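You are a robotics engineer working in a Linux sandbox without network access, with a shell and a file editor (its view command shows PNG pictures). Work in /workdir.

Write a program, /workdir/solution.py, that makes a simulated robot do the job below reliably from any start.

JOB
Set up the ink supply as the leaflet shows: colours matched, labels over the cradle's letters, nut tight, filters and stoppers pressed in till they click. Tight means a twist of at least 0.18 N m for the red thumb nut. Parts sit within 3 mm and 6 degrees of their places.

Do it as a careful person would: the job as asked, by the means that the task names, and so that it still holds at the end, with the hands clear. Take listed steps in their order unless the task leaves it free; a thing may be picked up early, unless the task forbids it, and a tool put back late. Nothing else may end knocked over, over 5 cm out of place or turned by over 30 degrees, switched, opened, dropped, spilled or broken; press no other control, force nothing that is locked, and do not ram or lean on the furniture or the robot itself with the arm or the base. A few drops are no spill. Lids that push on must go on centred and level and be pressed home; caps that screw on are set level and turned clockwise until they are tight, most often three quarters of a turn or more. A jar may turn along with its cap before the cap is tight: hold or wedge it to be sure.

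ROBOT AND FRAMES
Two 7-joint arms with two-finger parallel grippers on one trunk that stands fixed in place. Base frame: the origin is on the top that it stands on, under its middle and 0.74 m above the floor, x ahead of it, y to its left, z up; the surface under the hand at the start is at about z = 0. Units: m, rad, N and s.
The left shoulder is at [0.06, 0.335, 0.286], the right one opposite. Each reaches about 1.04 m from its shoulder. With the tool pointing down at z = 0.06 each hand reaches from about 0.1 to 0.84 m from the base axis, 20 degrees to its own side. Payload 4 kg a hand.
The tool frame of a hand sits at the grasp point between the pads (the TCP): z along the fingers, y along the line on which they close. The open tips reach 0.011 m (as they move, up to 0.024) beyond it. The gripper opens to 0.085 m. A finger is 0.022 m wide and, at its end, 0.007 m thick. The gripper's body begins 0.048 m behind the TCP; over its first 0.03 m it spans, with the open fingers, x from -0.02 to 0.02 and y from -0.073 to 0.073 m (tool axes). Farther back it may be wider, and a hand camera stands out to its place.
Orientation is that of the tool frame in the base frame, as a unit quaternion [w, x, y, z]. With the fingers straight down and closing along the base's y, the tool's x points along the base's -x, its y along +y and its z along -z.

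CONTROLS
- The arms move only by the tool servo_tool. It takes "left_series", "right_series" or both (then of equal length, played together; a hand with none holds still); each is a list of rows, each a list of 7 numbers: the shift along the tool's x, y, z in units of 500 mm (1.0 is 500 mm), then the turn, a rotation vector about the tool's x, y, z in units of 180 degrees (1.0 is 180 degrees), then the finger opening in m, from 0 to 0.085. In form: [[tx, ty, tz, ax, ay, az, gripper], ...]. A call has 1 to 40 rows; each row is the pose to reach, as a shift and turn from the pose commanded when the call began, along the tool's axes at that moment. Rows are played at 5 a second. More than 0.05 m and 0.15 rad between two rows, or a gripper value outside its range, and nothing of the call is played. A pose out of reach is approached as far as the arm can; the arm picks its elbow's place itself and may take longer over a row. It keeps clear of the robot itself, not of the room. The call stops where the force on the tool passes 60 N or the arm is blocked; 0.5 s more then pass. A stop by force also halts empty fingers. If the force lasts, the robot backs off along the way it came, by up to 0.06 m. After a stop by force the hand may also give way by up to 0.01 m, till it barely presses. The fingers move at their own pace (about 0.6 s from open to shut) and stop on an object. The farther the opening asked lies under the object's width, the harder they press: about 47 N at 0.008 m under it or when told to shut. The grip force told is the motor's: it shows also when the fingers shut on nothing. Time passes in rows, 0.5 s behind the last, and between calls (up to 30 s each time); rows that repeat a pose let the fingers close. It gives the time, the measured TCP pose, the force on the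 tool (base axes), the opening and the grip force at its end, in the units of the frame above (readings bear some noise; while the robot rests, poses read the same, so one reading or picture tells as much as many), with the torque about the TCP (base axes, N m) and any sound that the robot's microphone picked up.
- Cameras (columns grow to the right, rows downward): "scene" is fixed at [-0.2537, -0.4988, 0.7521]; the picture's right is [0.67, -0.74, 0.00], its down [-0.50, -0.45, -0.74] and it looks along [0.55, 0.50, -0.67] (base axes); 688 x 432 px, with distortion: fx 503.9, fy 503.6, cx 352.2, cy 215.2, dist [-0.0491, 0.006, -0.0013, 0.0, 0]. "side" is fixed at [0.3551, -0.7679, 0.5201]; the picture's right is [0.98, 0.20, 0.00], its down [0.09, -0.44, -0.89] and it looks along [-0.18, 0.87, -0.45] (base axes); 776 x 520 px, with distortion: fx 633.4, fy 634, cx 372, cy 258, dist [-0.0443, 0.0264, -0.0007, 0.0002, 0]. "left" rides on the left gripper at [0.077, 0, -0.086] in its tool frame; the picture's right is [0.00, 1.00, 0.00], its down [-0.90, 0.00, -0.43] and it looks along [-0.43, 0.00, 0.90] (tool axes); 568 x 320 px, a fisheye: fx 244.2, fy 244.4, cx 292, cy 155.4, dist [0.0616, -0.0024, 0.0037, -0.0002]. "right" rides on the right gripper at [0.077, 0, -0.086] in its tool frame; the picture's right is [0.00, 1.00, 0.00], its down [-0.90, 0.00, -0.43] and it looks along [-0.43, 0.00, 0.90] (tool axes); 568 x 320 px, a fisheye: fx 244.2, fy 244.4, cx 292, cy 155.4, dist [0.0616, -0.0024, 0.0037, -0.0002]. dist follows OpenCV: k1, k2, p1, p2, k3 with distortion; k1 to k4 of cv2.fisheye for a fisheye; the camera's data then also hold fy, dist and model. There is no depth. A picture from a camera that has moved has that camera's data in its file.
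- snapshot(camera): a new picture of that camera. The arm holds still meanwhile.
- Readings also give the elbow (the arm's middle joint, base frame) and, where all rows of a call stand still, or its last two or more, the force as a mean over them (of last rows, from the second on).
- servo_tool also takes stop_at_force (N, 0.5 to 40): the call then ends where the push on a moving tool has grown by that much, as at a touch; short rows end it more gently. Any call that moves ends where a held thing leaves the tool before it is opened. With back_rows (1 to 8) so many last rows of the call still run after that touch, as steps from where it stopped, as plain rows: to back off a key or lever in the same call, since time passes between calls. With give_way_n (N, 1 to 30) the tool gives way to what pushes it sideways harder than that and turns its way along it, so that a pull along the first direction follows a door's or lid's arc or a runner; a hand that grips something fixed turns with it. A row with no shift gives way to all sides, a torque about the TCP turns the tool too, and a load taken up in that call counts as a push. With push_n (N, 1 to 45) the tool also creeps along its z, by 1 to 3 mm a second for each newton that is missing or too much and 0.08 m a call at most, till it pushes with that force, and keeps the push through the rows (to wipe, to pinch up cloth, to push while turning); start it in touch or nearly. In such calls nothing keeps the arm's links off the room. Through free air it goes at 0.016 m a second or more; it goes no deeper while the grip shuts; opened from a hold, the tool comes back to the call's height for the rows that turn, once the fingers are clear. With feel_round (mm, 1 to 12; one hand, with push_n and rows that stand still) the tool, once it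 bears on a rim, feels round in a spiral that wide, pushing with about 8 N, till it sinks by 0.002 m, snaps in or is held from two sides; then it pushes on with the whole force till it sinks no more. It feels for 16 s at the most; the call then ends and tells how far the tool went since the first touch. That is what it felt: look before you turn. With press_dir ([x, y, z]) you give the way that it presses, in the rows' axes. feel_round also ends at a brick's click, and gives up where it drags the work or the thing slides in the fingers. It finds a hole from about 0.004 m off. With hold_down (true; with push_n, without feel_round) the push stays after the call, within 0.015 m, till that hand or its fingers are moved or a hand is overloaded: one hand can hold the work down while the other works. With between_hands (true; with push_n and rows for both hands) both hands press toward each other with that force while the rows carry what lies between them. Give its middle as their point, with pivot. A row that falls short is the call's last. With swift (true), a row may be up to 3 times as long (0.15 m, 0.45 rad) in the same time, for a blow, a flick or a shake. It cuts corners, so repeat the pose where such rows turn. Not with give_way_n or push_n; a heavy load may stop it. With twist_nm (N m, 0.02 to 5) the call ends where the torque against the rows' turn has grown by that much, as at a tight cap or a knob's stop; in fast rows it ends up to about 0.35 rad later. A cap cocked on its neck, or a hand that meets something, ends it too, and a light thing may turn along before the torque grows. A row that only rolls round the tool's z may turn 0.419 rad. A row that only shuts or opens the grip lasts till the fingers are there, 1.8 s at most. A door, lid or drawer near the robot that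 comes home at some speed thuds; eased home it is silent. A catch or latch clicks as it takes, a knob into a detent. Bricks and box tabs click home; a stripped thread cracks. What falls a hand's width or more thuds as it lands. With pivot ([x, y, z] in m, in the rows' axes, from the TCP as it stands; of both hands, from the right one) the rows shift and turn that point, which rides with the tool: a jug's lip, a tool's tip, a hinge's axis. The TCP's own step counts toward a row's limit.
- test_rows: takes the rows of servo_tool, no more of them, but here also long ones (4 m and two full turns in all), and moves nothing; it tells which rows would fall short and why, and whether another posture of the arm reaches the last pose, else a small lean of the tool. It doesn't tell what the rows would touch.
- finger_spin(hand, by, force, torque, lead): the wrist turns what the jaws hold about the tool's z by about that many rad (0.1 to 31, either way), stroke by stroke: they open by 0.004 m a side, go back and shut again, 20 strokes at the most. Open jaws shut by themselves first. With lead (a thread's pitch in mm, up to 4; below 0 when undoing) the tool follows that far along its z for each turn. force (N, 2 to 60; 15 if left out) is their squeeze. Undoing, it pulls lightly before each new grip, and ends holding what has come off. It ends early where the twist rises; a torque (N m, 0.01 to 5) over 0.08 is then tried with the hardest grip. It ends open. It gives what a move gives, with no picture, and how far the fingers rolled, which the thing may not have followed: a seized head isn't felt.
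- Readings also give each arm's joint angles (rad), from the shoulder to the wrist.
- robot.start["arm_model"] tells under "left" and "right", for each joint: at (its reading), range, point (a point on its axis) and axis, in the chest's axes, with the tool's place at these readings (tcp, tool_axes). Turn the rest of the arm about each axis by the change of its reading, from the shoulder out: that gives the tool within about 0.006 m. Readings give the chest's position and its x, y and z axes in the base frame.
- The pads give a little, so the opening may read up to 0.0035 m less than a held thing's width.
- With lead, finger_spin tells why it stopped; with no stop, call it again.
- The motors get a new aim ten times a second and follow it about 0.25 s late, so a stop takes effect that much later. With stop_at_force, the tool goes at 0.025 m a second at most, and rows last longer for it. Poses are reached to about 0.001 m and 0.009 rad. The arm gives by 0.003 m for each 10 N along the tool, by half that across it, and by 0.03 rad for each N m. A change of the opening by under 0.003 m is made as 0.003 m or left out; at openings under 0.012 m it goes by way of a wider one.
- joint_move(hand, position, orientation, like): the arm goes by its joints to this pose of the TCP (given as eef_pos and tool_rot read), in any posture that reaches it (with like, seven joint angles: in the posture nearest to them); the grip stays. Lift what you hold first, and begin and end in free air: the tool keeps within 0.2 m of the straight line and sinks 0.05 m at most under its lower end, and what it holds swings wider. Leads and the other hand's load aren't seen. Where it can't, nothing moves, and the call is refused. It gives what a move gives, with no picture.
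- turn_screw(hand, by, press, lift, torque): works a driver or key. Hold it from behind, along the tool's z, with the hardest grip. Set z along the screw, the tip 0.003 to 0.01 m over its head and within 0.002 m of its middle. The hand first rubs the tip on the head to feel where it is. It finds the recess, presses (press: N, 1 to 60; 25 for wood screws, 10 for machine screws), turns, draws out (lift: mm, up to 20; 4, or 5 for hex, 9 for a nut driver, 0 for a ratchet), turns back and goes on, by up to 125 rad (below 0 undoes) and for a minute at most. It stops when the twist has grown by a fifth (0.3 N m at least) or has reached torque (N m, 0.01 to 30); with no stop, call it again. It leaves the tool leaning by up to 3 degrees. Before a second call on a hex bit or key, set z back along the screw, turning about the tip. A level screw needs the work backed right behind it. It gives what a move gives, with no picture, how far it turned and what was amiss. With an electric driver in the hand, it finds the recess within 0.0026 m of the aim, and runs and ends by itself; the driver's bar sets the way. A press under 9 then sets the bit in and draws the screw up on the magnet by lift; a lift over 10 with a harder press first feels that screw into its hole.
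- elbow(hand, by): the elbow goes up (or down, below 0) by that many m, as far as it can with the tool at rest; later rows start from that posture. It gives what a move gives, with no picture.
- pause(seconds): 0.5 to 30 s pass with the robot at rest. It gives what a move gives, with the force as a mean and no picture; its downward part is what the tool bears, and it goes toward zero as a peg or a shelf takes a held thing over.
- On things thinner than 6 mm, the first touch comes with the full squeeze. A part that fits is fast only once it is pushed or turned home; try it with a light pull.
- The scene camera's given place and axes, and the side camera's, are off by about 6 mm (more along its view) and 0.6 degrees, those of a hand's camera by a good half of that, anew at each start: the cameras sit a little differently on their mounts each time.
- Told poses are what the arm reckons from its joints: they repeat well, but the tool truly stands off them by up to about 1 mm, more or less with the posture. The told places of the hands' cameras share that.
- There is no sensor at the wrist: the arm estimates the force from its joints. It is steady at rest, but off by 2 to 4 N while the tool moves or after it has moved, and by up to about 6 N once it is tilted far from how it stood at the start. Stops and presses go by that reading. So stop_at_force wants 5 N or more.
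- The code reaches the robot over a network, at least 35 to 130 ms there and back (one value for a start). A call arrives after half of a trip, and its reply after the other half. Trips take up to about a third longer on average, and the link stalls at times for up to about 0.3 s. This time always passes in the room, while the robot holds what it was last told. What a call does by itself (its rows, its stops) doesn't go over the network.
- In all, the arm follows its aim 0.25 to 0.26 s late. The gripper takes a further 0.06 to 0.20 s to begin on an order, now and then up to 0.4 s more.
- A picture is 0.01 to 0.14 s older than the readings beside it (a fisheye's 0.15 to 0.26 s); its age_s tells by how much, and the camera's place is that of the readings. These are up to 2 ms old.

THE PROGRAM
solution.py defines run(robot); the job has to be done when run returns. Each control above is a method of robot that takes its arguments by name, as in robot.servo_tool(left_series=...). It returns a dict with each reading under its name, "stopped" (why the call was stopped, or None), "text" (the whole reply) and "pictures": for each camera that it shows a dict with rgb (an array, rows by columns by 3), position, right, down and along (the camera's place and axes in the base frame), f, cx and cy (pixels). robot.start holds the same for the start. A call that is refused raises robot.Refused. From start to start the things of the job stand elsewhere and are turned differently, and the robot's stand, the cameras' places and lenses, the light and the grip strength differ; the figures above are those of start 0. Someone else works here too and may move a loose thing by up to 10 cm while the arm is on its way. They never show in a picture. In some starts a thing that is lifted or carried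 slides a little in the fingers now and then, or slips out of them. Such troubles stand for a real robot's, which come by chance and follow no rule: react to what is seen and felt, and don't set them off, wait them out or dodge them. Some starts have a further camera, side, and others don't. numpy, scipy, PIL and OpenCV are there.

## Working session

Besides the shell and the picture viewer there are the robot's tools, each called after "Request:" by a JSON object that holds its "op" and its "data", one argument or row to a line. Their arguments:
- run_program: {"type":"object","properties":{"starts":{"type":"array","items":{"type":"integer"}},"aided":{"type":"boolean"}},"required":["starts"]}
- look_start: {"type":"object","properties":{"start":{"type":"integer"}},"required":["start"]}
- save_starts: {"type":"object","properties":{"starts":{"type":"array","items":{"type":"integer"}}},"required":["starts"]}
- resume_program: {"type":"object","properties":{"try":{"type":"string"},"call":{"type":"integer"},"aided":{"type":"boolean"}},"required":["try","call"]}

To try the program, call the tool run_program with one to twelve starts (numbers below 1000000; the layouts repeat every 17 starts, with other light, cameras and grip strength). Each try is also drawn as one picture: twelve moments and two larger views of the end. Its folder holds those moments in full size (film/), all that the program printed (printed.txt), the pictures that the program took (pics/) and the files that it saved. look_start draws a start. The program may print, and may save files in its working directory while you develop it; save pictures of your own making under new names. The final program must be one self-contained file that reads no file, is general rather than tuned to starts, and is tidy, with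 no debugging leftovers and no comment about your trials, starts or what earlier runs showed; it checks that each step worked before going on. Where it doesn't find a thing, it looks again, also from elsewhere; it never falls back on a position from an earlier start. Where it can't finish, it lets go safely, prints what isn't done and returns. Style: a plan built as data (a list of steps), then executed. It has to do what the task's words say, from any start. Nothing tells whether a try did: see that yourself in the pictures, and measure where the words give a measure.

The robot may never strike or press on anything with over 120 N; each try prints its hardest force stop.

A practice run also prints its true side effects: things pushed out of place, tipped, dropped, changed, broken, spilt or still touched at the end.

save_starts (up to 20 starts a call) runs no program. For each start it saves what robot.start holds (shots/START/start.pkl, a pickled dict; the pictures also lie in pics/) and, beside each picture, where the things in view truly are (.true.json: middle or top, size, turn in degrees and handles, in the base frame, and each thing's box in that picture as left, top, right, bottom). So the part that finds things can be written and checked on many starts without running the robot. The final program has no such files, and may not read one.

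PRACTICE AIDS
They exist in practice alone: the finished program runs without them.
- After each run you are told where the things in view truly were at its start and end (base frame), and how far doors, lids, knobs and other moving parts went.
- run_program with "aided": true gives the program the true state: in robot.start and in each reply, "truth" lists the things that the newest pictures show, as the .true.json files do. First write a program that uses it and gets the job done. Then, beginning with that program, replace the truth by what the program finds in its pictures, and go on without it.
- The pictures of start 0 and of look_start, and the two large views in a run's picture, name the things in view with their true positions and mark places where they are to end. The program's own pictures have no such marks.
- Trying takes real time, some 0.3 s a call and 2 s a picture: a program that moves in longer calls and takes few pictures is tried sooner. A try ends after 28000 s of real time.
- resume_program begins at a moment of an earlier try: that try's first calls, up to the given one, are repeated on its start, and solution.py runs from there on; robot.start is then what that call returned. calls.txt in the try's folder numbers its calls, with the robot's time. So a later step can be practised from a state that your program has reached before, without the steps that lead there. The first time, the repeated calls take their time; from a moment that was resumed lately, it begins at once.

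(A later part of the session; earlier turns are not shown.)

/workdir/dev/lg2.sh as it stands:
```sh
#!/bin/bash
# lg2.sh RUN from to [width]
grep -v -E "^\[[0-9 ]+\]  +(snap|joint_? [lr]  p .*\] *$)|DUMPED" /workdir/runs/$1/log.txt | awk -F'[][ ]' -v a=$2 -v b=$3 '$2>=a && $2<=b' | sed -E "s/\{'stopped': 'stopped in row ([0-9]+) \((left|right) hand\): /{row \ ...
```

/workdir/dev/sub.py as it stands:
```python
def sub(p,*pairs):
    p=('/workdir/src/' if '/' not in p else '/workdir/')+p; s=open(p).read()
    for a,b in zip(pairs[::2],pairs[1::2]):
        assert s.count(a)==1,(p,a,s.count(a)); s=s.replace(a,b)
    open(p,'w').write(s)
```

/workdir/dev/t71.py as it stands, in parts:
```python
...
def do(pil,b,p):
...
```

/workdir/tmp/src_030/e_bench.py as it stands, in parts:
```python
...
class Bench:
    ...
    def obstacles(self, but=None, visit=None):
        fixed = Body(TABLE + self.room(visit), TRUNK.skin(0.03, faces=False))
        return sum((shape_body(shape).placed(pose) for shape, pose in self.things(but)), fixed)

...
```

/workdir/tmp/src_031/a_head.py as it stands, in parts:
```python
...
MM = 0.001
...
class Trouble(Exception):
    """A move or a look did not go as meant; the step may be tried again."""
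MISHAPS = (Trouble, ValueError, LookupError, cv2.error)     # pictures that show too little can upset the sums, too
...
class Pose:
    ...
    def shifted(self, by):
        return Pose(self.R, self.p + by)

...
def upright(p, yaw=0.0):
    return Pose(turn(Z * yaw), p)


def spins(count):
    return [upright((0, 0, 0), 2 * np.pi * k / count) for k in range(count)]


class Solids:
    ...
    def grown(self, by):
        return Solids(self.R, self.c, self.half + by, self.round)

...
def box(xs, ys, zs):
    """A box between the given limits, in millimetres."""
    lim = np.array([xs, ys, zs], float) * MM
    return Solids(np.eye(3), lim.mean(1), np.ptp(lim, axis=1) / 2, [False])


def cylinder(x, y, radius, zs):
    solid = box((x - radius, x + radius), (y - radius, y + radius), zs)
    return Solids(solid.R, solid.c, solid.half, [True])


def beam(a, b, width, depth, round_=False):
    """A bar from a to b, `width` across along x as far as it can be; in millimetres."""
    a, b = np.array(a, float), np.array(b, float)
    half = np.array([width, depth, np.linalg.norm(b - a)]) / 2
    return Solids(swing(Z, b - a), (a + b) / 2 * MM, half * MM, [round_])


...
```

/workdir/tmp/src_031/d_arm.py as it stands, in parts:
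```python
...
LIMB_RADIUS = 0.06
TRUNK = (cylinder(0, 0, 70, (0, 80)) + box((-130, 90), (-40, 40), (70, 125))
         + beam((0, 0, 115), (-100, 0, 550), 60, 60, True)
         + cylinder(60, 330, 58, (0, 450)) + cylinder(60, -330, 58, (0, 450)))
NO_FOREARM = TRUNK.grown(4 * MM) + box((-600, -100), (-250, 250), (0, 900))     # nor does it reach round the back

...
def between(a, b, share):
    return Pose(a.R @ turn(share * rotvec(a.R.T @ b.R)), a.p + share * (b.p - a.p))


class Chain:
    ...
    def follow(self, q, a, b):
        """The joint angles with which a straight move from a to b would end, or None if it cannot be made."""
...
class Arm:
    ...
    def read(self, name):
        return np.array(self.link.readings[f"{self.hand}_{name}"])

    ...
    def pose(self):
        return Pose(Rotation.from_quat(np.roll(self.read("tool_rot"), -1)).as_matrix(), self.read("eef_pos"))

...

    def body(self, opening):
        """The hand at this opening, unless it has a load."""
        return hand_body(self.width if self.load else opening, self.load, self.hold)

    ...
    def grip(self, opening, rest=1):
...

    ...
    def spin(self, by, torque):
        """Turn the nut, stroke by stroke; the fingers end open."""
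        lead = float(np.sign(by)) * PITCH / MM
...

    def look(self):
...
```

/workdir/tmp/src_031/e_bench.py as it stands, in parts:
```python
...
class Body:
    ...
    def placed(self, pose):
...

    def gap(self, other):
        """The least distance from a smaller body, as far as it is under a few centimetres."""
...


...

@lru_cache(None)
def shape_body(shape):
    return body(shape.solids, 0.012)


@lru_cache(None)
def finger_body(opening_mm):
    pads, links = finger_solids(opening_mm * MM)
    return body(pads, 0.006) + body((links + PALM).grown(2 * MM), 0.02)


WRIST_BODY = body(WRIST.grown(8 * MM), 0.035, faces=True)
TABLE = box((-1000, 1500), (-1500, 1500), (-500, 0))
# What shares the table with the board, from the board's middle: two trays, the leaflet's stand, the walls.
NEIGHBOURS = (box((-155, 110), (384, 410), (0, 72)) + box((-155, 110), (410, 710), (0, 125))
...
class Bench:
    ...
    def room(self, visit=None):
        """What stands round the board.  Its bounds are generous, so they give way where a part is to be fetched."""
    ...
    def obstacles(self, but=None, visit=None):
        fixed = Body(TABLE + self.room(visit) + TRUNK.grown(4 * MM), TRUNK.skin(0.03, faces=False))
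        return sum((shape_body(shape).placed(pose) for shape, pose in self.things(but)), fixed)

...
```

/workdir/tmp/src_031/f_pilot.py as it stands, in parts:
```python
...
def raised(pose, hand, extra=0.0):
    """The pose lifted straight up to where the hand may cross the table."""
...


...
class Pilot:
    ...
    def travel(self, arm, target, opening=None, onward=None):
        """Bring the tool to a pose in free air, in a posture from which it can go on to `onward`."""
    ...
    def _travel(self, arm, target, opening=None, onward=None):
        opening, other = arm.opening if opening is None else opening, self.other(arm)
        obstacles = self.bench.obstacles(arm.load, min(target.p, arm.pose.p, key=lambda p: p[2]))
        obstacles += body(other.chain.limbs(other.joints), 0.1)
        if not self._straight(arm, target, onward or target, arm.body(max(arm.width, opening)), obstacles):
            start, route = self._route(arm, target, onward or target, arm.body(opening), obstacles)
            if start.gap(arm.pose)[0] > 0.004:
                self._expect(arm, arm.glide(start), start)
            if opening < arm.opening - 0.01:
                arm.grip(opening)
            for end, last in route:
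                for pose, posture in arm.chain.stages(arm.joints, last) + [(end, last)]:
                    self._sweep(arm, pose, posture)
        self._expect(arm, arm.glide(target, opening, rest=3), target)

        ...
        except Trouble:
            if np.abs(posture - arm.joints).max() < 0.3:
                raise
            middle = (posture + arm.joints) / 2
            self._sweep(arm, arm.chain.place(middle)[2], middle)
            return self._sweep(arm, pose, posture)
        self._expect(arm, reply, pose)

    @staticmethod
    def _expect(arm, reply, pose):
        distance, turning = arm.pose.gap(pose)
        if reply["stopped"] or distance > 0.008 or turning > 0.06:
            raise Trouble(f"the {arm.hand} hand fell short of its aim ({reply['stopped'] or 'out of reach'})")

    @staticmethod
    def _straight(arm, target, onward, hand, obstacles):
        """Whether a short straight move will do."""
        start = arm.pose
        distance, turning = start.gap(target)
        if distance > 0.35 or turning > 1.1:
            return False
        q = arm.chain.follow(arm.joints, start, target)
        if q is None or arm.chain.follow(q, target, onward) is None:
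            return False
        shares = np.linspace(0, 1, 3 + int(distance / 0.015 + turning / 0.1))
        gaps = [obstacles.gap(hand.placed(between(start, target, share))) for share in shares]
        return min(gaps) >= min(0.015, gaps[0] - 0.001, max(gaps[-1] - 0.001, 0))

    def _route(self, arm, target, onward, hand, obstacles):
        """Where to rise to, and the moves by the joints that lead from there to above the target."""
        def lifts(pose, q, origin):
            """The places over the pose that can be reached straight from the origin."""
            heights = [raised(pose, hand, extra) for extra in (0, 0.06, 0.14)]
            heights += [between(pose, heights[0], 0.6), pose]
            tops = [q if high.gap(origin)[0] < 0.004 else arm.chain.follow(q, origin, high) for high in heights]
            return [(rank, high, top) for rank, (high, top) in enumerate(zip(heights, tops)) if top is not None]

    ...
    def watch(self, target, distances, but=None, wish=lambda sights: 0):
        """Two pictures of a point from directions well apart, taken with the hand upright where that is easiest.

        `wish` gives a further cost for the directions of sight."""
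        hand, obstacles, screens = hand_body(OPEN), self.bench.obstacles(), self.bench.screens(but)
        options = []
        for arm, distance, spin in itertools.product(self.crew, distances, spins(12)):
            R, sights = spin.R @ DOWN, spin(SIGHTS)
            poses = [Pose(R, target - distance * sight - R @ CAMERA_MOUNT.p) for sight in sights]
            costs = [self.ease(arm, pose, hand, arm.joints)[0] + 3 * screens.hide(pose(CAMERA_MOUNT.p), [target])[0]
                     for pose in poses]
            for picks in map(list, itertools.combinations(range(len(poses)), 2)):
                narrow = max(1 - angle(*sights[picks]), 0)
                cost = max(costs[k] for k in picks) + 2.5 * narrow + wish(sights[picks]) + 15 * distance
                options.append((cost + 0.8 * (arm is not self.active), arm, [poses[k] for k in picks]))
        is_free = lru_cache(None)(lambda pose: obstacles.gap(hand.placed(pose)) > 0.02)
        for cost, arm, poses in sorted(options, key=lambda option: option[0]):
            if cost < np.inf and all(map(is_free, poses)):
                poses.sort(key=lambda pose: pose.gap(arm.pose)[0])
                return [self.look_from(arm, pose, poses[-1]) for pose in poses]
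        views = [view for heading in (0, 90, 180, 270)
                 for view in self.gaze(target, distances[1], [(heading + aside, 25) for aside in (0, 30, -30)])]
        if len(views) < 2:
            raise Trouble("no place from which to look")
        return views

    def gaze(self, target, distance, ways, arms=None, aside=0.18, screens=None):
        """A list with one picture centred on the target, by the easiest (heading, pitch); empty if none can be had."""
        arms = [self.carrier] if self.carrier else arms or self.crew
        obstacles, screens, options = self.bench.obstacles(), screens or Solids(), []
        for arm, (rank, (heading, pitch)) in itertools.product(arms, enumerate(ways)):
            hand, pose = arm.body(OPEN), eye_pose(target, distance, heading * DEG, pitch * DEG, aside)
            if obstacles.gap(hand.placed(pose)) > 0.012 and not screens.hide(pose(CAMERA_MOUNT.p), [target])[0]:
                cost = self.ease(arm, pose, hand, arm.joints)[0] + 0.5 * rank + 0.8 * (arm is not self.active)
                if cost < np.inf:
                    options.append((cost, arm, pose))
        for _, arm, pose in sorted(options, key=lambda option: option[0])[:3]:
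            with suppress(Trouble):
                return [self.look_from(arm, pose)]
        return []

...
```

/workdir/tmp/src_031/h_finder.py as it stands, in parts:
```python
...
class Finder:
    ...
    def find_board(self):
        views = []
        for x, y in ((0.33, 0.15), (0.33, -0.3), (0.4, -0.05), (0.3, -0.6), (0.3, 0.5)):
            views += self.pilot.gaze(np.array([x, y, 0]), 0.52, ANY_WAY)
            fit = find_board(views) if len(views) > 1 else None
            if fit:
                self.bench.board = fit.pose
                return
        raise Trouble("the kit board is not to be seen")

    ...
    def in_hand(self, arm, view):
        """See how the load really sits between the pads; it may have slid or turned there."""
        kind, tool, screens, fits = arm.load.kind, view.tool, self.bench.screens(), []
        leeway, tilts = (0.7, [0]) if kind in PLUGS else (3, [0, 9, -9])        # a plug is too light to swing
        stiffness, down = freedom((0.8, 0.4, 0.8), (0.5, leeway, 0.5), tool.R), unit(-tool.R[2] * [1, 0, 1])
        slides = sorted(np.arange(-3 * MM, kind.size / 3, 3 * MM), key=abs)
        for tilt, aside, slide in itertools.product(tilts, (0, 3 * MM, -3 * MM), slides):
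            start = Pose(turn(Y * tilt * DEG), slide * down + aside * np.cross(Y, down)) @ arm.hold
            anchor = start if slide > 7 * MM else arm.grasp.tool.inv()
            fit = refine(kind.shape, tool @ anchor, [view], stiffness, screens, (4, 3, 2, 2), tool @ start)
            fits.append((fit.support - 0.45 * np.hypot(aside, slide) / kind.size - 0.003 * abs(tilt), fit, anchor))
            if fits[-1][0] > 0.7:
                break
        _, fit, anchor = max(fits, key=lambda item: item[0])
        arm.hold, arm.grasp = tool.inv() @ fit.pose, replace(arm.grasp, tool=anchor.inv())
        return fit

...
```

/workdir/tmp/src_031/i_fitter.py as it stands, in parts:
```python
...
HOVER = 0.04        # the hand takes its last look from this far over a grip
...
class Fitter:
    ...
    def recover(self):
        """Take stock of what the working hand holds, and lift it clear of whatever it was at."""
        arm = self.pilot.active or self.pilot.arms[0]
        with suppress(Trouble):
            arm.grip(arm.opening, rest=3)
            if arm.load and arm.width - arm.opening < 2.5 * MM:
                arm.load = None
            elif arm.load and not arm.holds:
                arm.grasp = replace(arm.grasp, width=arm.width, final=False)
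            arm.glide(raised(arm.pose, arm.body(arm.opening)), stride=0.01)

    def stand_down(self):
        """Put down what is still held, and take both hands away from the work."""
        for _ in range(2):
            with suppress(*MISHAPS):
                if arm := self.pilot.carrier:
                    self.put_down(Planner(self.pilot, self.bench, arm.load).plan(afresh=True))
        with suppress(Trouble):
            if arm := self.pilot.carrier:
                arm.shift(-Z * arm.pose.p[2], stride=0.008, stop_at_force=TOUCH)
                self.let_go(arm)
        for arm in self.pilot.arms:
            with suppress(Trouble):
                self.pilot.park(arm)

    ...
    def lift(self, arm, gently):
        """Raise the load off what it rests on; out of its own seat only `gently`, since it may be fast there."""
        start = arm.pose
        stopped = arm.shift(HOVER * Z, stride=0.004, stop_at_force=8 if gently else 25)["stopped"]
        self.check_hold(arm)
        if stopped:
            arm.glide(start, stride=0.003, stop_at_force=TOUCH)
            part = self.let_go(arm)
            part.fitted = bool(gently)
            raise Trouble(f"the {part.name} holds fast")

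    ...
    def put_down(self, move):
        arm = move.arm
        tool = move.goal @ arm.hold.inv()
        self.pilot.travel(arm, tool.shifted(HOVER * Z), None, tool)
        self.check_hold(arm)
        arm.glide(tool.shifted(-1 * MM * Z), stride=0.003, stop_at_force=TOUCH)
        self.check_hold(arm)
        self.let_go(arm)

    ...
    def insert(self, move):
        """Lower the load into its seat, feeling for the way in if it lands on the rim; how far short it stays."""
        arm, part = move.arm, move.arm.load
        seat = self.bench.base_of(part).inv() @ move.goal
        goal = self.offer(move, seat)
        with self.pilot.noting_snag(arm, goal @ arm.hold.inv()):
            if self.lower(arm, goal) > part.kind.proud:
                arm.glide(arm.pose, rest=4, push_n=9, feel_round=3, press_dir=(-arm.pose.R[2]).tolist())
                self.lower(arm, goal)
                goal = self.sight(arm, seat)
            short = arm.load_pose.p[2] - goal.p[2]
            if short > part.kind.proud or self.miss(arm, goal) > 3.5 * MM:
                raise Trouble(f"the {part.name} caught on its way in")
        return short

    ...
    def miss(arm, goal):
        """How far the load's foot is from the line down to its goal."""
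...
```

```bash
cd /workdir; bash dev/lg2.sh 032_start88 155 200 230 xxxx; grep -E "TROUBLE|FITTED|SAYS" runs/032_start88/log.txt | cut -c1-200
```

```text
[155 392] servo r p [303.5 178.7 184.4] F [ 1. -1. 0.] w 85.2 
[156 394] servo r p [303.5 179. 183.6] F [ 1. -1. 0.] w 60.4 
[158 397] servo r p [310.2 71.6 116.7] F [1. 1. 0.] w 60.4 
[159 397] confirm magenta tank 0.68 n 213 moved [-0.49 0.36 -0.53] [ 0.14 0.13 -0.48] ERR [0.5 1.3 0.2] tilt 0/0
[160 398] servo r p [310.7 72.5 97.8] F [-0. 1. 1.] w 60.4 
[161 400] servo r {saf: 7} p [310.8 72.3 77. ] F [-0. 1. 0.] w 60.4 
[162 402] servo r p [310.6 72.3 77.3] F [0. 1. 1.] w 47.9 
[163 405] servo r {saf: 25} p [310.4 72.6 117.6] F [ 0. 1. -2.] w 47.9 
[164 407] servo r p [310.3 72.4 232.3] F [-1. -1. -2.] w 42.0 
[166 411] servo r p [ 445.7 -153. 230.4] F [ -9. -11. 47.] w 41.1 
[166 411] TROUBLE the right hand fell short of its aim (out of reach)
[167 412] servo r p [ 445.7 -153. 230.3] F [ -9. -11. 47.] w 41.1 
[168 413] servo r p [ 445.7 -153. 230.3] F [ -9. -12. 46.] w 41.1 
[169 415] joint r p [435. -42.1 201.9] F [ 0. 0. -0.] w 39.9 q [ 0.82 0.51 0.17 1.54 0.01 1.14 -1.8 ] {'stopped': 'stopped (right hand): the held thing left the tool} 
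[172 426] servo r p [ 199.6 -719.5 299.1] F [ 0. -0. -0.] w 39.9 
[174 434] servo l p [426.4 179.6 197.5] F [-2. 1. -2.] w 85.2 
[176 436] servo l p [377.2 20.1 197.3] F [-2. 1. -2.] w 85.2 
[179 449] servo l p [ 342.7 -150.6 197.8] F [-0. -2. -2.] w 85.2 
[183 458] servo l p [200.8 719.9 300.1] F [-2. 0. -2.] w 85.2 
[185 466] servo r p [ 446.4 -320.7 196.8] F [-3. 0. -2.] w 85.2 
[187 469] servo r p [ 425.7 -490.4 197.5] F [-0. 1. -1.] w 85.2 
[189 471] servo r p [ 306.3 -480.1 196.9] F [ 0. -0. -0.] w 85.2 
[191 473] servo r p [ 306.2 -310.1 198.2] F [ 1. 1. -1.] w 85.2 
[194 484] servo r p [ 479.9 -120.7 209.1] F [-0. -0. -1.] w 85.2 
[197 493] servo r p [ 421.6 -110.3 209.3] F [-0. 0. -0.] w 85.2 
[199 496] servo r p [ 501.9 -115.9 201.5] F [-0. -1. -2.] w 85.2 
[200 496] search 81s: [('magenta t', [396, -23, 34]), ('clamp bar', [476, -360, 23]), ('thumb nut', [355, -173, 17]), ('filter of', [319, -127, 17]), ('filter of', [437, -299, 17]), ('filter of', [379, -367, 17]), ('filter of', [3
[95 279] FITTED black tank
[122 328] FITTED cyan tank
[148 382] FITTED yellow tank
[166 411] TROUBLE the right hand fell short of its aim (out of reach)
[256 642] FITTED magenta tank
[289 705] FITTED clamp bar
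[310 761] TROUBLE the thumb nut is no longer where it was
[382 1101] FITTED thumb nut
[450 1251] FITTED filter of the black tank
[497 1365] TROUBLE the left hand fell short of its aim (stopped (left hand): the held thing left the tool; the commanded pose is now the measured one)
[548 1476] FITTED filter of the yellow tank
[618 1629] FITTED filter of the magenta tank
[722 1887] FITTED filter of the cyan tank
[797 2051] FITTED black stopper
[843 2165] FITTED cyan stopper
[855 2197] TROUBLE the right hand fell short of its aim (stopped in row 9 (right hand): the held thing left the tool; the commanded pose is now the measured one)
[873 2242] TROUBLE the right hand fell short of its aim (stopped (right hand): the held thing left the tool; the commanded pose is now the measured one)
[1007 2646] TROUBLE no place from which to look
[1073 2828] FITTED magenta stopper
[1073 2828] TROUBLE no place from which to look
[1075 2831] TROUBLE no place from which to look
[1077 2834] TROUBLE no place from which to look
[1079 2836] TROUBLE no place from which to look
[1081 2839] TROUBLE no place from which to look
[1083 2841] TROUBLE no place from which to look
[1085 2844] TROUBLE no place from which to look
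[1087 2846] TROUBLE no place from which to look
[1089 2849] TROUBLE no place from which to look
[1091 2851] TROUBLE no place from which to look
[1093 2854] TROUBLE no place from which to look
    f(s,part); log('FITTED',part.name); part.pose,part.fitted=s.bench.place_of(part),True; dump(s,'p%d'%s.bench.parts.index(part))
```

```bash
cd /workdir; cat dev/t79.py dev/t71.py dev/t73.py dev/fake.py dev/load.py dev/rv.py dev/res.py
```

```text
# coverage map for a dropped stopper: python3 dev/t79.py RUN step
import sys; A=list(sys.argv); sys.argv=['x','0']
exec(open('/workdir/dev/t71.py').read().split("if _argv[1]")[0])
exec(open('/workdir/dev/rv.py').read().split('\n',1)[1])
b,lens,s=state('runs/'+A[1]+'/s_survey.pkl'); R=FK(0,globals()); pil=Pilot(R,b); pil.crew=[pil.arms[k] for k in s['crew']]
for p in b.parts: p.pose=b.place_of(p); p.fitted=True
p=b.parts[12]; p.fitted=False; rng=np.random.default_rng(0); step=float(A[2])
pil.look_from=lambda arm,pose,onward=None: pose
def can_pick():
    obstacles,own=b.obstacles(p,p.pose.p),shape_body(p.kind.shape).placed(p.pose)
    for start,grip in sorted(grips_for(p.kind,p.pose,False),key=lambda i:i[1].cost):
        tool=start@grip.tool
        arms=[arm for arm in pil.crew if tool.R[2,2]<-.3 and len(arm.chain.postures(tool)[0])]
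        if arms and crowding(obstacles,own,tool,grip)<np.inf and any(pil.ease(a,tool,hand_body(grip.width),a.joints)[0]<np.inf for a in arms): return True
    return False
def can_watch():
    try: Finder(pil,b).close_views(p); return True
    except Trouble: return False
real=cylinder(60,335,46,(0,300))+cylinder(60,-335,46,(0,300))+cylinder(0,0,55,(0,80))
if __name__=='__main__' and len(A)==3:
  ys=np.arange(b.board.p[1]+.5,b.board.p[1]-.55,-step); print(A[1],b.board.p,'y from %.2f to %.2f'%(ys[0],ys[-1]),len(pil.crew))
  for x in np.arange(b.board.p[0]+.2,-.12,-step):
    row=''
    for y in ys:
        q=b.board.inv()(np.array([x,y,0])); z=.009 if abs(q[0])<.14 and abs(q[1])<.31 else 0
        if -.108<q[0]<-.012 and -.296<q[1]<-.13: z=.019
        p.pose=Pose(turn(Z*rng.uniform(0,7))@turn(Y*np.pi/2),(x,y,z+.0071)); pts=p.pose(shape_body(p.kind.shape).points)
        if (sum((sh.solids.placed(P) for sh,P in b.things(p)),real)).distance(pts).min()<-.001: row+=' '; continue
        inside=NEIGHBOURS.placed(upright(b.board.p)).distance([p.pose.p])[0]<0
        if inside and abs(q[1])>.41: row+=' '; continue
        w,g=can_watch(),can_pick(); row+={(1,1):'.',(0,1):'w',(1,0):'g',(0,0):'X'}[w,g]
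    print('%5.2f'%x,row,flush=True)
# planner + router on the kinematic stand-in: python3 dev/t71.py SEED layouts   |  python3 dev/t71.py state RUN/STATE partindex
_argv=list(__import__('sys').argv)
exec(open('/workdir/dev/t6.py').read().split("if __name__")[0])
from dev.fake import Fake
Arm.look=lambda s:type('V',(),{'fingers':Solids()})()
class FK(Fake):
    def servo_tool(s,**k):
        return Fake.servo_tool(s,**k)
def do(pil,b,p):
    s=p.name[:3]+{TANK:'T',STOPPER:'S'}.get(p.kind,'')+':'; F=Finder(pil,b)
    for k in range(9):
        try:
            stage='watch'; F.close_views(p)
            stage='plan'; T=Planner(pil,b,p).plan(); arm=T.arm; tool=T.start@T.grip.tool
            s+='%s%.0f/%.0f'%(T.arm.hand[0],T.cost,angle(T.grip.tool.R[:,2],-Z)/DEG)
            stage='go'; pil.travel(arm,tool.shifted(HOVER*Z),T.grip.opening,tool); arm.glide(tool,stride=.01); arm.grip(T.grip.width)
            old=p.pose; arm.load,arm.hold,arm.grasp,p.pose=p,T.grip.tool.inv(),T.grip,None; arm.shift(HOVER*Z,stride=.01)
            stage='carry'; tool=T.goal@T.grip.tool
            gap=max(POST_TOP*MM+BOARD_TOP-(T.goal.p[2]+p.kind.foot+p.kind.depth),0)+.012
            pil.travel(arm,tool.shifted(Z*(p.kind.depth+gap if T.final else HOVER)),None,tool); arm.glide(tool,stride=.01)
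            Fitter.let_go(arm); p.pose=T.goal
        except Trouble as e:
            s+='[%s %s]'%(stage,str(e)[:18])
            if pil.carrier: pil.carrier.load=None; p.pose=old
            a=pil.active; a.glide(raised(a.pose,a.body(a.opening)),stride=.01)
            continue
        if T.final: break
        s+='>'; p.pose=Pose(T.goal.R,(*T.goal.p[:2],.009+p.kind.height(T.goal.R)))
    p.pose=b.place_of(p); p.fitted=True
    return s
if _argv[1]=='state':
    exec(open('/workdir/dev/rv.py').read().split('\n',1)[1])
    b,lens,s=state('runs/'+_argv[2]); R=FK(0,globals()); pil=Pilot(R,b); pil.crew=[pil.arms[k] for k in s['crew']]
    print([do(pil,b,p) for p in b.parts if not p.fitted])
else:
  seed=int(_argv[1])
  for st in map(int,_argv[2:]):
    b=world(st,seed); R=FK(st,globals()); pil=Pilot(R,b); t=time.time()
    if st in(1,7,16): pil.crew=pil.arms[1:]
    print(st,' '.join(do(pil,b,p) for p in b.parts),'%.0fs sim %.0f'%(time.time()-t,R.t),flush=True)
import sys; A=list(sys.argv); sys.argv=['x','0']
exec(open('/workdir/dev/t71.py').read().split("if _argv[1]")[0])
exec(open('/workdir/dev/rv.py').read().split('\n',1)[1])
b,lens,s=state('runs/'+A[1]); R=FK(0,globals()); pil=Pilot(R,b); pil.crew=[pil.arms[k] for k in s['crew']]
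p=b.parts[int(A[2])]; print(p.name,p.pose.p,p.pose.R[:,2],len(pil.crew))
if len(A)>3: p.pose=Pose(swing(p.pose.R[:,2],np.array(eval(A[4]),float))@p.pose.R,np.array(eval(A[3]))/1000)
print(do(pil,b,p))
# kinematic stand-in for the robot (blank pictures); usage: python3 dev/fake.py START
import sys,os,pickle,numpy as np
class Fake:
    class Refused(Exception): pass
    def __init__(s,st,G):
        s.G=G; s.start=pickle.load(open(f'/workdir/shots/{st}/start.pkl','rb')); s.t=0
        s.ch={h:G['Chain'](s.start,h) for h in('left','right')}; s.q={h:np.array(s.start[h+'_joint angles']) for h in s.ch}; s.w={h:.085 for h in s.ch}
        s.cmd={h:s.ch[h].place(s.q[h])[2] for h in s.ch}; s.pic=s.start['pictures']; s.start={**s.start,**s.read()}
    def ik(s,h,P,q):
        c=s.ch[h]
        for i in range(30):
            pts,ax,T=c.place(q); e=np.r_[P.p-T.p,.3*s.G['rotvec'](P.R@T.R.T)]
            if np.linalg.norm(e)<1e-5: break
            J=np.c_[np.cross(ax,T.p-pts),.3*ax].T; d=J.T@np.linalg.solve(J@J.T+1e-5*np.eye(6),e)
            q=np.clip(q+d*min(1,.3/np.abs(d).max()),c.limits[0]+.03,c.limits[1]-.03)
        return q
    def read(s,stopped=None):
        from scipy.spatial.transform import Rotation
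        r=dict(stopped=stopped,text='',clock=s.t)
        for h,c in s.ch.items():
            T=c.place(s.q[h])[2]
            r.update({h+'_eef_pos':T.p.tolist(),h+'_tool_rot':np.roll(Rotation.from_matrix(T.R).as_quat(),1).tolist(),h+'_joint angles':s.q[h].tolist(),h+'_gripper_width':s.w[h],h+'_ft_force':[0,0,0],h+'_ft_torque':[0,0,0],h+'_mean force':[0,0,0]})
        return r
    def servo_tool(s,left_series=None,right_series=None,**k):
        h='left' if left_series else 'right'; rows=np.array(left_series or right_series); assert 1<=len(rows)<=40
        d=np.diff(np.r_[np.zeros((1,6)),rows[:,:6]],axis=0)
        if np.linalg.norm(d[:,:3],axis=1).max()*.5>.05 or np.linalg.norm(d[:,3:],axis=1).max()*np.pi>.15 or rows[:,6].max()>.085: raise s.Refused('rows too long')
        for r in rows:
            P=s.cmd[h]@s.G['Pose'](s.G['turn'](r[3:6]*np.pi),r[:3]*.5); s.q[h]=s.ik(h,P,s.q[h]); s.w[h]=r[6]
        s.cmd[h]=s.ch[h].place(s.q[h])[2]; s.t+=.2*len(rows)+.5
        return s.read()
    def joint_move(s,hand,position,orientation,like):
        from scipy.spatial.transform import Rotation
        P=s.G['Pose'](Rotation.from_quat(np.roll(orientation,-1)).as_matrix(),position); q=s.ik(hand,P,np.array(like))
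        s.t+=1+np.abs(q-s.q[hand]).max()/.38; s.q[hand]=q; s.cmd[hand]=P; return s.read()
    def snapshot(s,camera):
        C=s.ch[camera].place(s.q[camera])[2]@s.G['CAMERA_MOUNT']
        return dict(pictures={camera:{**s.pic[camera],'rgb':np.full((320,568,3),90,np.uint8),'position':C.p,'right':C.R[:,0],'down':C.R[:,1],'along':C.R[:,2]}})
    def pause(s,**k): return s.read()
    def finger_spin(s,**k): return s.read()
if __name__=='__main__':
    os.makedirs('/workdir/runs/fake',exist_ok=True); os.chdir('/workdir/runs/fake')
    G={'__name__':'__main__'}; exec(compile(open('/workdir/solution.py').read(),'/workdir/solution.py','exec'),G)
    G['run'](Fake(int(sys.argv[1]),G))
import sys,pickle,glob,time; sys.path.insert(0,'/workdir')
for _f in sorted(glob.glob('/workdir/'+__import__('os').environ.get('SRC','src')+'/*.py')): exec(compile(open(_f).read(),_f,'exec'))
from dev.mont import mont
np.set_printoptions(precision=3,suppress=True,linewidth=170)
def draw(view,items,scale=2,r=None,screens=None,at=None):
    im=cv2.resize(view.smooth.clip(0,255).astype(np.uint8),None,fx=scale,fy=scale,interpolation=cv2.INTER_CUBIC)
    for shape,pose in items:
        pts,n,o,s=find_edges(view,shape,pose,screens,2)
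        for q,oo,ss in zip(view.project(pts),o,s):
            cv2.circle(im,tuple(np.round((q+.5)*scale-.5).astype(int)),1 if scale>2 else 0,(0,255,0) if ss>0.1 and abs(oo)<0.8 else (255,0,0),-1)
    if r:
        c=(view.project(items[0][1].p if at is None else at)+.5)*scale
        im=cv2.getRectSubPix(im,(int(2*r*scale),int(2*r*scale)),(float(np.clip(c[0],0,im.shape[1]-1)),float(np.clip(c[1],0,im.shape[0]-1))))
    return im[::-1,::-1].copy()
exec(open('/workdir/dev/load.py').read())
def state(path):
    s=pickle.load(open(path,'rb')); u=lambda x:None if x is None else Pose(*x)
    b=Bench(); b.board,b.cradle=u(s['board']),u(s['cradle'])
    for p,(P,f) in zip(b.parts,s['parts']): p.pose,p.fitted=u(P),f
    lens={}
    for h,a in zip(HANDS,s['arms']): lens[h]=Lens(); lens[h].error,lens[h].gains=a[0],a[1]
    return b,lens,s
def views(run,lens):
    V={}
    for p in pickle.load(open(f'/workdir/runs/{run}/log.pkl','rb')):
        v=View(p,lens[p['cam']],min(p['opening'],OPEN)); v.hand=p['cam']; v.n=p['n']; T=p['truth']; v.truth=T if isinstance(T,list) or T is None else T['things']; V[p['n']]=v
    return V
def true(v,name): return [t for t in v.truth if name in t['name']]
def save(im,name): cv2.imwrite('/workdir/tmp/'+name+'.png',im[...,::-1])
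import json,re,os
_views=views
def views(run,lens,upto=10**9):
    """from log.pkl, or else from the pics folder"""
    if os.path.exists(f'/workdir/runs/{run}/log.pkl'): return _views(run,lens)
    files=[f for f in sorted(glob.glob(f'/workdir/runs/{run}/pics/*.json'),key=lambda f:int(os.path.basename(f).split('_')[0])) if not os.path.basename(f).startswith('000') and 'true' not in f]
    V={}; w={'l':85.,'r':85.}; k=0
    for l in open(f'/workdir/runs/{run}/log.txt'):
        m=re.match(r'\[(\d+) \d+\] +(servo|joint|finge) ([lr]).* w ([0-9.]+)',l)
        if m: w[m[3]]=float(m[4])
        m=re.match(r'\[(\d+) \d+\] +snap (\w+)',l)
        if m and int(m[1])<=upto and k<len(files):
            assert m[2] in files[k],(l,files[k]); p=json.load(open(files[k])); p['rgb']=cv2.imread(files[k][:-4]+'png')[...,::-1]; k+=1
            v=View(p,lens[m[2]],min(w[m[2][0]]/1000,OPEN)); v.hand=m[2]; v.n=int(m[1]); v.truth=None; V[v.n]=v
    return V
def truth0(layout):
    out=[]
    for l in open('/workdir/truth_all.txt').read().split('-- ')[1:][layout].split('\n')[1:]:
        w=l.split()
        if w and 'box' not in l: out.append(dict(name=' '.join(w[:-5]),centre=np.array(w[-5:-2],float),yaw=float(w[-2]),tilt=float(w[-1])))
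    return out
def resumed(path,before=None):
    def go(robot):
        F=restore(robot,path)
        if before: before(F)
        undone=list(itertools.dropwhile(F.carry_out,[s for s in PLAN if any(not p.fitted for p in F.bench.parts if p.kind in s.kinds)])); F.stand_down(); log('UNDONE',[s.text for s in undone])
    return go
```

```bash
cd /workdir; for d in runs/02[3-9]_* runs/03[02]_*; do [ -f $d/log.txt ] && echo "$d drops=$(grep -c -E 'TROUBLE.*(left the tool|not in the fingers)' $d/log.txt) troubles=$(grep -c TROUBLE $d/log.txt) $(grep -E 'SAYS|Cut' $d/log.txt | tail -1 | cut -c1-100)"; done
```

```text
runs/023_start20 drops=0 troubles=0 
runs/024_start1 drops=0 troubles=0 
runs/025_start20 drops=0 troubles=13 
runs/026_start20 drops=0 troubles=0 
runs/027_start34 drops=0 troubles=2 <run_path>.Cut: too many searches
runs/027_start35 drops=0 troubles=2 <run_path>.Cut: too many searches
runs/027_start36 drops=0 troubles=0 
runs/027_start38 drops=0 troubles=4 <run_path>.Cut: too many searches
runs/027_start39 drops=0 troubles=0 
runs/027_start40 drops=0 troubles=0 
runs/027_start41 drops=0 troubles=2 <run_path>.Cut: too many searches
runs/027_start42 drops=0 troubles=1 <run_path>.Cut: too many searches
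runs/027_start43 drops=0 troubles=1 <run_path>.Cut: too many searches
runs/027_start44 drops=1 troubles=2 <run_path>.Cut: too many searches
runs/028_start34 drops=1 troubles=6 [808 2120] SAYS All parts of the ink supply are fitted.
runs/028_start35 drops=3 troubles=9 <run_path>.Cut: too many searches
runs/028_start36 drops=2 troubles=12 <run_path>.Cut: too many searches
runs/028_start38 drops=0 troubles=3 
runs/028_start39 drops=1 troubles=1 
runs/028_start40 drops=1 troubles=10 [1078 2826] SAYS All parts of the ink supply are fitted.
runs/028_start41 drops=0 troubles=4 <run_path>.Cut: too many searches
runs/028_start42 drops=2 troubles=7 [1000 2694] SAYS All parts of the ink supply are fitted.
runs/028_start43 drops=0 troubles=1 [742 1964] SAYS All parts of the ink supply are fitted.
runs/028_start44 drops=0 troubles=0 
runs/029_start55 drops=0 troubles=2 
runs/029_start56 drops=0 troubles=4 
runs/029_start61 drops=0 troubles=0 
runs/029_start62 drops=0 troubles=1 
runs/029_start63 drops=0 troubles=14 
runs/029_start64 drops=1 troubles=1 
runs/029_start65 drops=0 troubles=0 
runs/029_start66 drops=0 troubles=1 [696 1816] SAYS All parts of the ink supply are fitted.
runs/029_start67 drops=0 troubles=4 
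runs/030_start72 drops=1 troubles=5 [756 1883] SAYS All parts of the ink supply are fitted.
runs/030_start73 drops=0 troubles=0 [683 1700] SAYS All parts of the ink supply are fitted.
runs/030_start78 drops=0 troubles=0 [748 1843] SAYS All parts of the ink supply are fitted.
runs/030_start79 drops=0 troubles=0 [736 1760] SAYS All parts of the ink supply are fitted.
runs/030_start80 drops=0 troubles=8 [838 2179] SAYS All parts of the ink supply are fitted.
runs/030_start81 drops=0 troubles=0 [736 1803] SAYS All parts of the ink supply are fitted.
runs/030_start82 drops=0 troubles=1 [642 1585] SAYS All parts of the ink supply are fitted.
runs/030_start84 drops=0 troubles=0 [718 1882] SAYS All parts of the ink supply are fitted.
runs/032_start85 drops=0 troubles=1 [770 1911] SAYS All parts of the ink supply are fitted.
runs/032_start86 drops=0 troubles=1 [784 1925] SAYS All parts of the ink supply are fitted.
runs/032_start87 drops=0 troubles=4 [958 2385] SAYS All parts of the ink supply are fitted.
runs/032_start88 drops=3 troubles=17 <run_path>.Cut: too long
runs/032_start92 drops=0 troubles=3 [863 2083] SAYS All parts of the ink supply are fitted.
runs/032_start93 drops=0 troubles=2 [837 2028] SAYS All parts of the ink supply are fitted.
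```

```bash
cd /workdir; ls runs/032_start88 runs/032_start88/film | head -80; bash dev/lg2.sh 032_start88 845 880 230 xxxx
```

```text
runs/032_start88:
calls.txt
film
film.png
log.pkl
log.txt
pics
printed.txt
s_p0.pkl
s_p1.pkl
s_p10.pkl
s_p11.pkl
s_p13.pkl
s_p2.pkl
s_p3.pkl
s_p4.pkl
s_p5.pkl
s_p6.pkl
s_p7.pkl
s_p8.pkl
s_p9.pkl
s_r1009.pkl
s_r1075.pkl
s_r1077.pkl
s_r1079.pkl
s_r1081.pkl
s_r1083.pkl
s_r1085.pkl
s_r1087.pkl
s_r1089.pkl
s_r1091.pkl
s_r1093.pkl
s_r1095.pkl
s_r168.pkl
s_r312.pkl
s_r499.pkl
s_r857.pkl
s_r875.pkl
s_survey.pkl
solution.py

runs/032_start88/film:
00_0s.png
01_78s.png
02_162s.png
03_257s.png
04_402s.png
05_640s.png
06_1044s.png
07_1357s.png
08_1677s.png
09_1960s.png
10_2420s.png
11_2856s.png
[845 2176] servo r p [ 331.3 -401.6 64.1] F [ 0. -0. 2.] w 85.2 
[847 2178] servo r p [ 263.2 -517. 64.7] F [ 0. -0. 1.] w 85.2 
[848 2178] located yellow stopper [ 240.38 -424.53 16.45] z[-0.79 0.62 -0. ] yaw -122.3 ERR [0.1 0.3 0.4] tilt 91/90
[848 2178] plan 6s yellow stopper right cost 11.2 final 0 lean 103 w 17.9+12 goal [ 324.77 -110.07 16.1 ] z[-0.81 0.59 0. ] yaw -36.0
[849 2187] servo r p [ 243. -425. 77.8] F [ 1. -0. 1.] w 30.4 
[850 2187] confirm yellow stopper 0.71 n 105 moved [ 0.48 -0.12 0.01] [-0.28 -0.35 -0.52] ERR [0.6 0.2 0.5] tilt 91/90
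[851 2188] servo r p [ 242.6 -425.8 59.2] F [-1. 1. 1.] w 30.4 
[852 2190] servo r {saf: 7} p [ 243.4 -425. 38.5] F [ 0. -0. 0.] w 30.4 
[853 2192] servo r p [ 243.2 -424.9 38.9] F [1. 0. 1.] w 17.2 
[854 2195] servo r {saf: 25} p [ 243.8 -424.8 77.9] F [ 0. -0. 1.] w 17.2 
[855 2197] servo r p [ 324.4 -118.8 80. ] F [-1. -1. 0.] w 5.6 {row 9 the held thing left the tool} 
[855 2197] TROUBLE the right hand fell short of its aim (stopped in row 9 (right hand): the held thing left the tool; the commanded pose is now the measured one)
[856 2199] servo r p [ 324.7 -119.1 80. ] F [ 0. -2. 0.] w 6.5 
[857 2202] servo r p [ 324.1 -118.6 191.9] F [ 0. 0. -2.] w 6.5 
[859 2209] servo r p [ 351.7 -448.9 70.9] F [ 0. 0. -2.] w 84.8 
[861 2210] servo r p [ 374. -511.3 54.8] F [ 0. -1. 1.] w 84.8 
[862 2210] located magenta stopper [ 288.44 -484.41 7.09] z[ 0.91 0.42 -0. ] yaw -65.7 ERR [0.3 0.1 0.1] tilt 91/90
[862 2210] plan 7s magenta stopper right cost 5.2 final 0 lean 50 w 14.2+12 goal [ 324.56 -150.06 16.1 ] z[-0.31 0.95 0. ] yaw -72.0
[863 2220] servo r p [ 374.2 -512. 189.7] F [-1. 1. -1.] w 84.8 
[864 2221] servo r p [ 374.2 -511.9 189.2] F [-2. 1. -1.] w 26.4 
[866 2231] servo r p [ 296.4 -481.1 69.2] F [-2. 1. 1.] w 26.4 
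[867 2231] confirm magenta stopper 0.72 n 84 moved [0.13 0.59 0.13] [ 0. -0.01 1.24] ERR [0.4 0.6 0.2] tilt 91/90
[868 2232] servo r p [ 296.7 -479.8 51.2] F [-1. -0. -1.] w 26.4 
[869 2234] servo r {saf: 7} p [ 297.4 -480.2 29.5] F [-0. -1. -1.] w 26.4 
[870 2236] servo r p [ 297.6 -479.2 29.6] F [-0. -1. -2.] w 13.9 
[871 2239] servo r {saf: 25} p [ 297.7 -480. 69.1] F [-0. -1. -1.] w 13.9 
[872 2241] servo r p [ 297.6 -480.5 195.9] F [-1. -0. -0.] w 13.9 
[873 2242] joint r p [ 329.8 -431.3 195.1] F [ 0. -1. -2.] w 6.5 q [0.06 0.5 0. 1.85 0.4 1.4 0.44] {'stopped': 'stopped (right hand): the held thing left the tool} 
[873 2242] TROUBLE the right hand fell short of its aim (stopped (right hand): the held thing left the tool; the commanded pose is now the measured one)
[874 2244] servo r p [ 329.6 -431.6 194.8] F [ 1. -0. -1.] w 6.5 
[875 2245] servo r p [ 329.6 -431.6 194.8] F [ 1. -0. -1.] w 6.5 
[877 2250] servo r p [ 200.6 -720. 300. ] F [-0. 0. 1.] w 6.5 
[879 2257] servo l p [425.9 179.7 196.9] F [-2. -1. 0.] w 85.2 
```

```bash
cd /workdir; cp -r src tmp/src_032; cat dev/sub.py; cat > tmp/p1.py <<'EOF'
from dev.sub import sub
sub('d_arm.py','''TRUNK = (cylinder(0, 0, 70, (0, 80)) + box((-130, 90), (-40, 40), (70, 125))
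         + beam((0, 0, 115), (-100, 0, 550), 60, 60, True)
         + cylinder(60, 330, 58, (0, 450)) + cylinder(60, -330, 58, (0, 450)))
''','''COLUMN = cylinder(0, 0, 48, (0, 170)) + box((-75, -40), (-36, 36), (0, 75)) + cylinder(0, 0, 62, (170, 450))
TRUNK = (cylinder(0, 0, 70, (0, 80)) + box((-130, 90), (-40, 40), (70, 125))
         + beam((0, 0, 115), (-100, 0, 550), 60, 60, True)
         + COLUMN.placed(upright((0.06, 0.335, 0))) + COLUMN.placed(upright((0.06, -0.335, 0))))
''')
sub('e_bench.py','''TABLE + self.room(visit) + TRUNK.grown(4 * MM), TRUNK''','''TABLE + self.room(visit), TRUNK''')
sub('f_pilot.py','''        views = [view for heading in (0, 90, 180, 270)
                 for view in self.gaze(target, distances[1], [(heading + aside, 25) for aside in (0, 30, -30)])]
''','''        views = []
        for heading in (0, 180, 120, 240, 60, 300):
            ways = [(heading + aside, pitch) for pitch in (25, 45) for aside in (0, 18, -18)]
            views += self.gaze(target, distances[1], ways, screens=screens) if len(views) < 3 else []
''','''        if not self._straight(arm, target, onward or target, arm.body(max(arm.width, opening)), obstacles):
''','''        if not self._straight(arm, target, onward or target, arm.body(arm.width) + arm.body(opening), obstacles):
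''','''            raise Trouble(f"the {arm.hand} hand fell short of its aim ({reply['stopped'] or 'out of reach'})")
''','''            raise Trouble(f"the {arm.hand} hand fell short of its aim ({reply['stopped'] or 'out of reach'})")
        if arm.load:
            arm.check_hold()
''','''    @staticmethod
    def _straight(arm, target, onward, hand, obstacles):
        """Whether a short straight move will do."""
        start = arm.pose
        distance, turning = start.gap(target)
        if distance > 0.35 or turning > 1.1:
            return False
        q = arm.chain.follow(arm.joints, start, target)
        if q is None or arm.chain.follow(q, target, onward) is None:
            return False
        shares = np.linspace(0, 1, 3 + int(distance / 0.015 + turning / 0.1))
        gaps = [obstacles.gap(hand.placed(between(start, target, share))) for share in shares]
        return min(gaps) >= min(0.015, gaps[0] - 0.001, max(gaps[-1] - 0.001, 0))
''','''    def _straight(self, arm, target, onward, hand, obstacles):
        """Whether a short straight move will do."""
        if np.greater(arm.pose.gap(target), (0.35, 1.1)).any():
            return False
        q = arm.chain.follow(arm.joints, arm.pose, target)
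        if q is None or arm.chain.follow(q, target, onward) is None:
            return False
        return self._glide_is_clear(arm.pose, target, hand, obstacles)

    @staticmethod
    def _glide_is_clear(a, b, hand, obstacles):
        shares = np.linspace(0, 1, 3 + int(np.dot(a.gap(b), (1 / 0.015, 1 / 0.1))))
        gaps = [obstacles.gap(hand.placed(between(a, b, share))) for share in shares]
        return min(gaps) >= min(0.015, gaps[0] - 0.001, max(gaps[-1] - 0.001, 0))
''','''        def lifts(pose, q, origin):
            """The places over the pose that can be reached straight from the origin."""
            heights = [raised(pose, hand, extra) for extra in (0, 0.06, 0.14)]
            heights += [between(pose, heights[0], 0.6), pose]
            tops =''','''        @lru_cache(None)
        def places_over(pose):
            """Straight up; or else, beside something tall, slanting away from it."""
            heights = [raised(pose, hand, extra) for extra in (0, 0.06, 0.14)]
            if obstacles.gap(hand.placed(heights[0])) < 0.015:
                slants = [heights[0].shifted(0.08 * spin(X)) for spin in spins(8)]
                slants = [high for high in slants if self._glide_is_clear(pose, high, hand, obstacles)]
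                heights = sorted(slants, key=lambda high: -obstacles.gap(hand.placed(high)))[:3] + heights
            return heights + [between(pose, raised(pose, hand), 0.6), pose]

        def lifts(pose, q, origin):
            """The places over the pose that can be reached straight from the origin."""
            heights = places_over(pose)
            tops =''')
sub('d_arm.py','''    def body(self, opening):
''','''    def check_hold(self):
        if not self.holds:
            raise Trouble(f"the {self.load.name} has slipped in the fingers")

    def body(self, opening):
''')
sub('i_fitter.py','''    @staticmethod
    def check_hold(arm):
        if not arm.holds:
            raise Trouble(f"the {arm.load.name} is not in the fingers")

''','','''                arm.grasp = replace(arm.grasp, width=arm.width, final=False)
''','''                arm.grasp = replace(arm.grasp, width=arm.width, final=False)
                self.finder.in_hand(arm, arm.look())
''','''        with suppress(Trouble):
            arm.grip(arm.opening, rest=3)''','''        with suppress(*MISHAPS):
            arm.grip(arm.opening, rest=3)''','self.miss(arm, goal) > 3.5 * MM','self.miss(arm, goal) > 5.5 * MM',
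'''        self.pilot.travel(arm, tool.shifted(HOVER * Z), None, tool)
        self.check_hold(arm)
''','''        self.pilot.travel(arm, tool.shifted(HOVER * Z), None, tool)
''')
s=open('src/i_fitter.py').read().replace('self.check_hold(arm)','arm.check_hold()'); open('src/i_fitter.py','w').write(s)
sub('h_finder.py','np.arange(-3 * MM, kind.size / 3, 3 * MM)','np.arange(-3 * MM, kind.size / (3 if kind.round else 2), 3 * MM)')
EOF
PYTHONPATH=. python3 tmp/p1.py; python3 dev/build.py && python3 dev/lint.py | grep -v "unused local"; export OMP_NUM_THREADS=1; time python3 dev/t73.py 032_start88/s_p13.pkl 12
```

```text
def sub(p,*pairs):
    p=('/workdir/src/' if '/' not in p else '/workdir/')+p; s=open(p).read()
    for a,b in zip(pairs[::2],pairs[1::2]):
        assert s.count(a)==1,(p,a,s.count(a)); s=s.replace(a,b)
    open(p,'w').write(s)
2295 lines
yellow stopper [ 0.114 -0.329  0.009] [0.612 0.29  0.736] 2Traceback (most recent call last):
  File "<string>", line 13, in do
  File "/workdir/src/h_finder.py", line 256, in close_views
    return self.pilot.watch(part.middle, (0.15, 0.19, 0.25) if part.kind.round else (0.2, 0.24, 0.3), part, wish)
           ~~~~~~~~~~~~~~~~^^^^^^^^^^^^^^^^^^^^^^^^^^^^^^^^^^^^^^^^^^^^^^^^^^^^^^^^^^^^^^^^^^^^^^^^^^^^^^^^^^^^^^
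  File "/workdir/src/f_pilot.py", line 216, in watch
    raise Trouble("no place from which to look")
Trouble: no place from which to look

During handling of the above exception, another exception occurred:

Traceback (most recent call last):
  File "/workdir/dev/t73.py", line 7, in <module>
    print(do(pil,b,p))
          ~~^^^^^^^^^
  File "<string>", line 25, in do
AttributeError: 'NoneType' object has no attribute 'glide'

real	0m0.811s
user	0m0.643s
sys	0m0.063s
```

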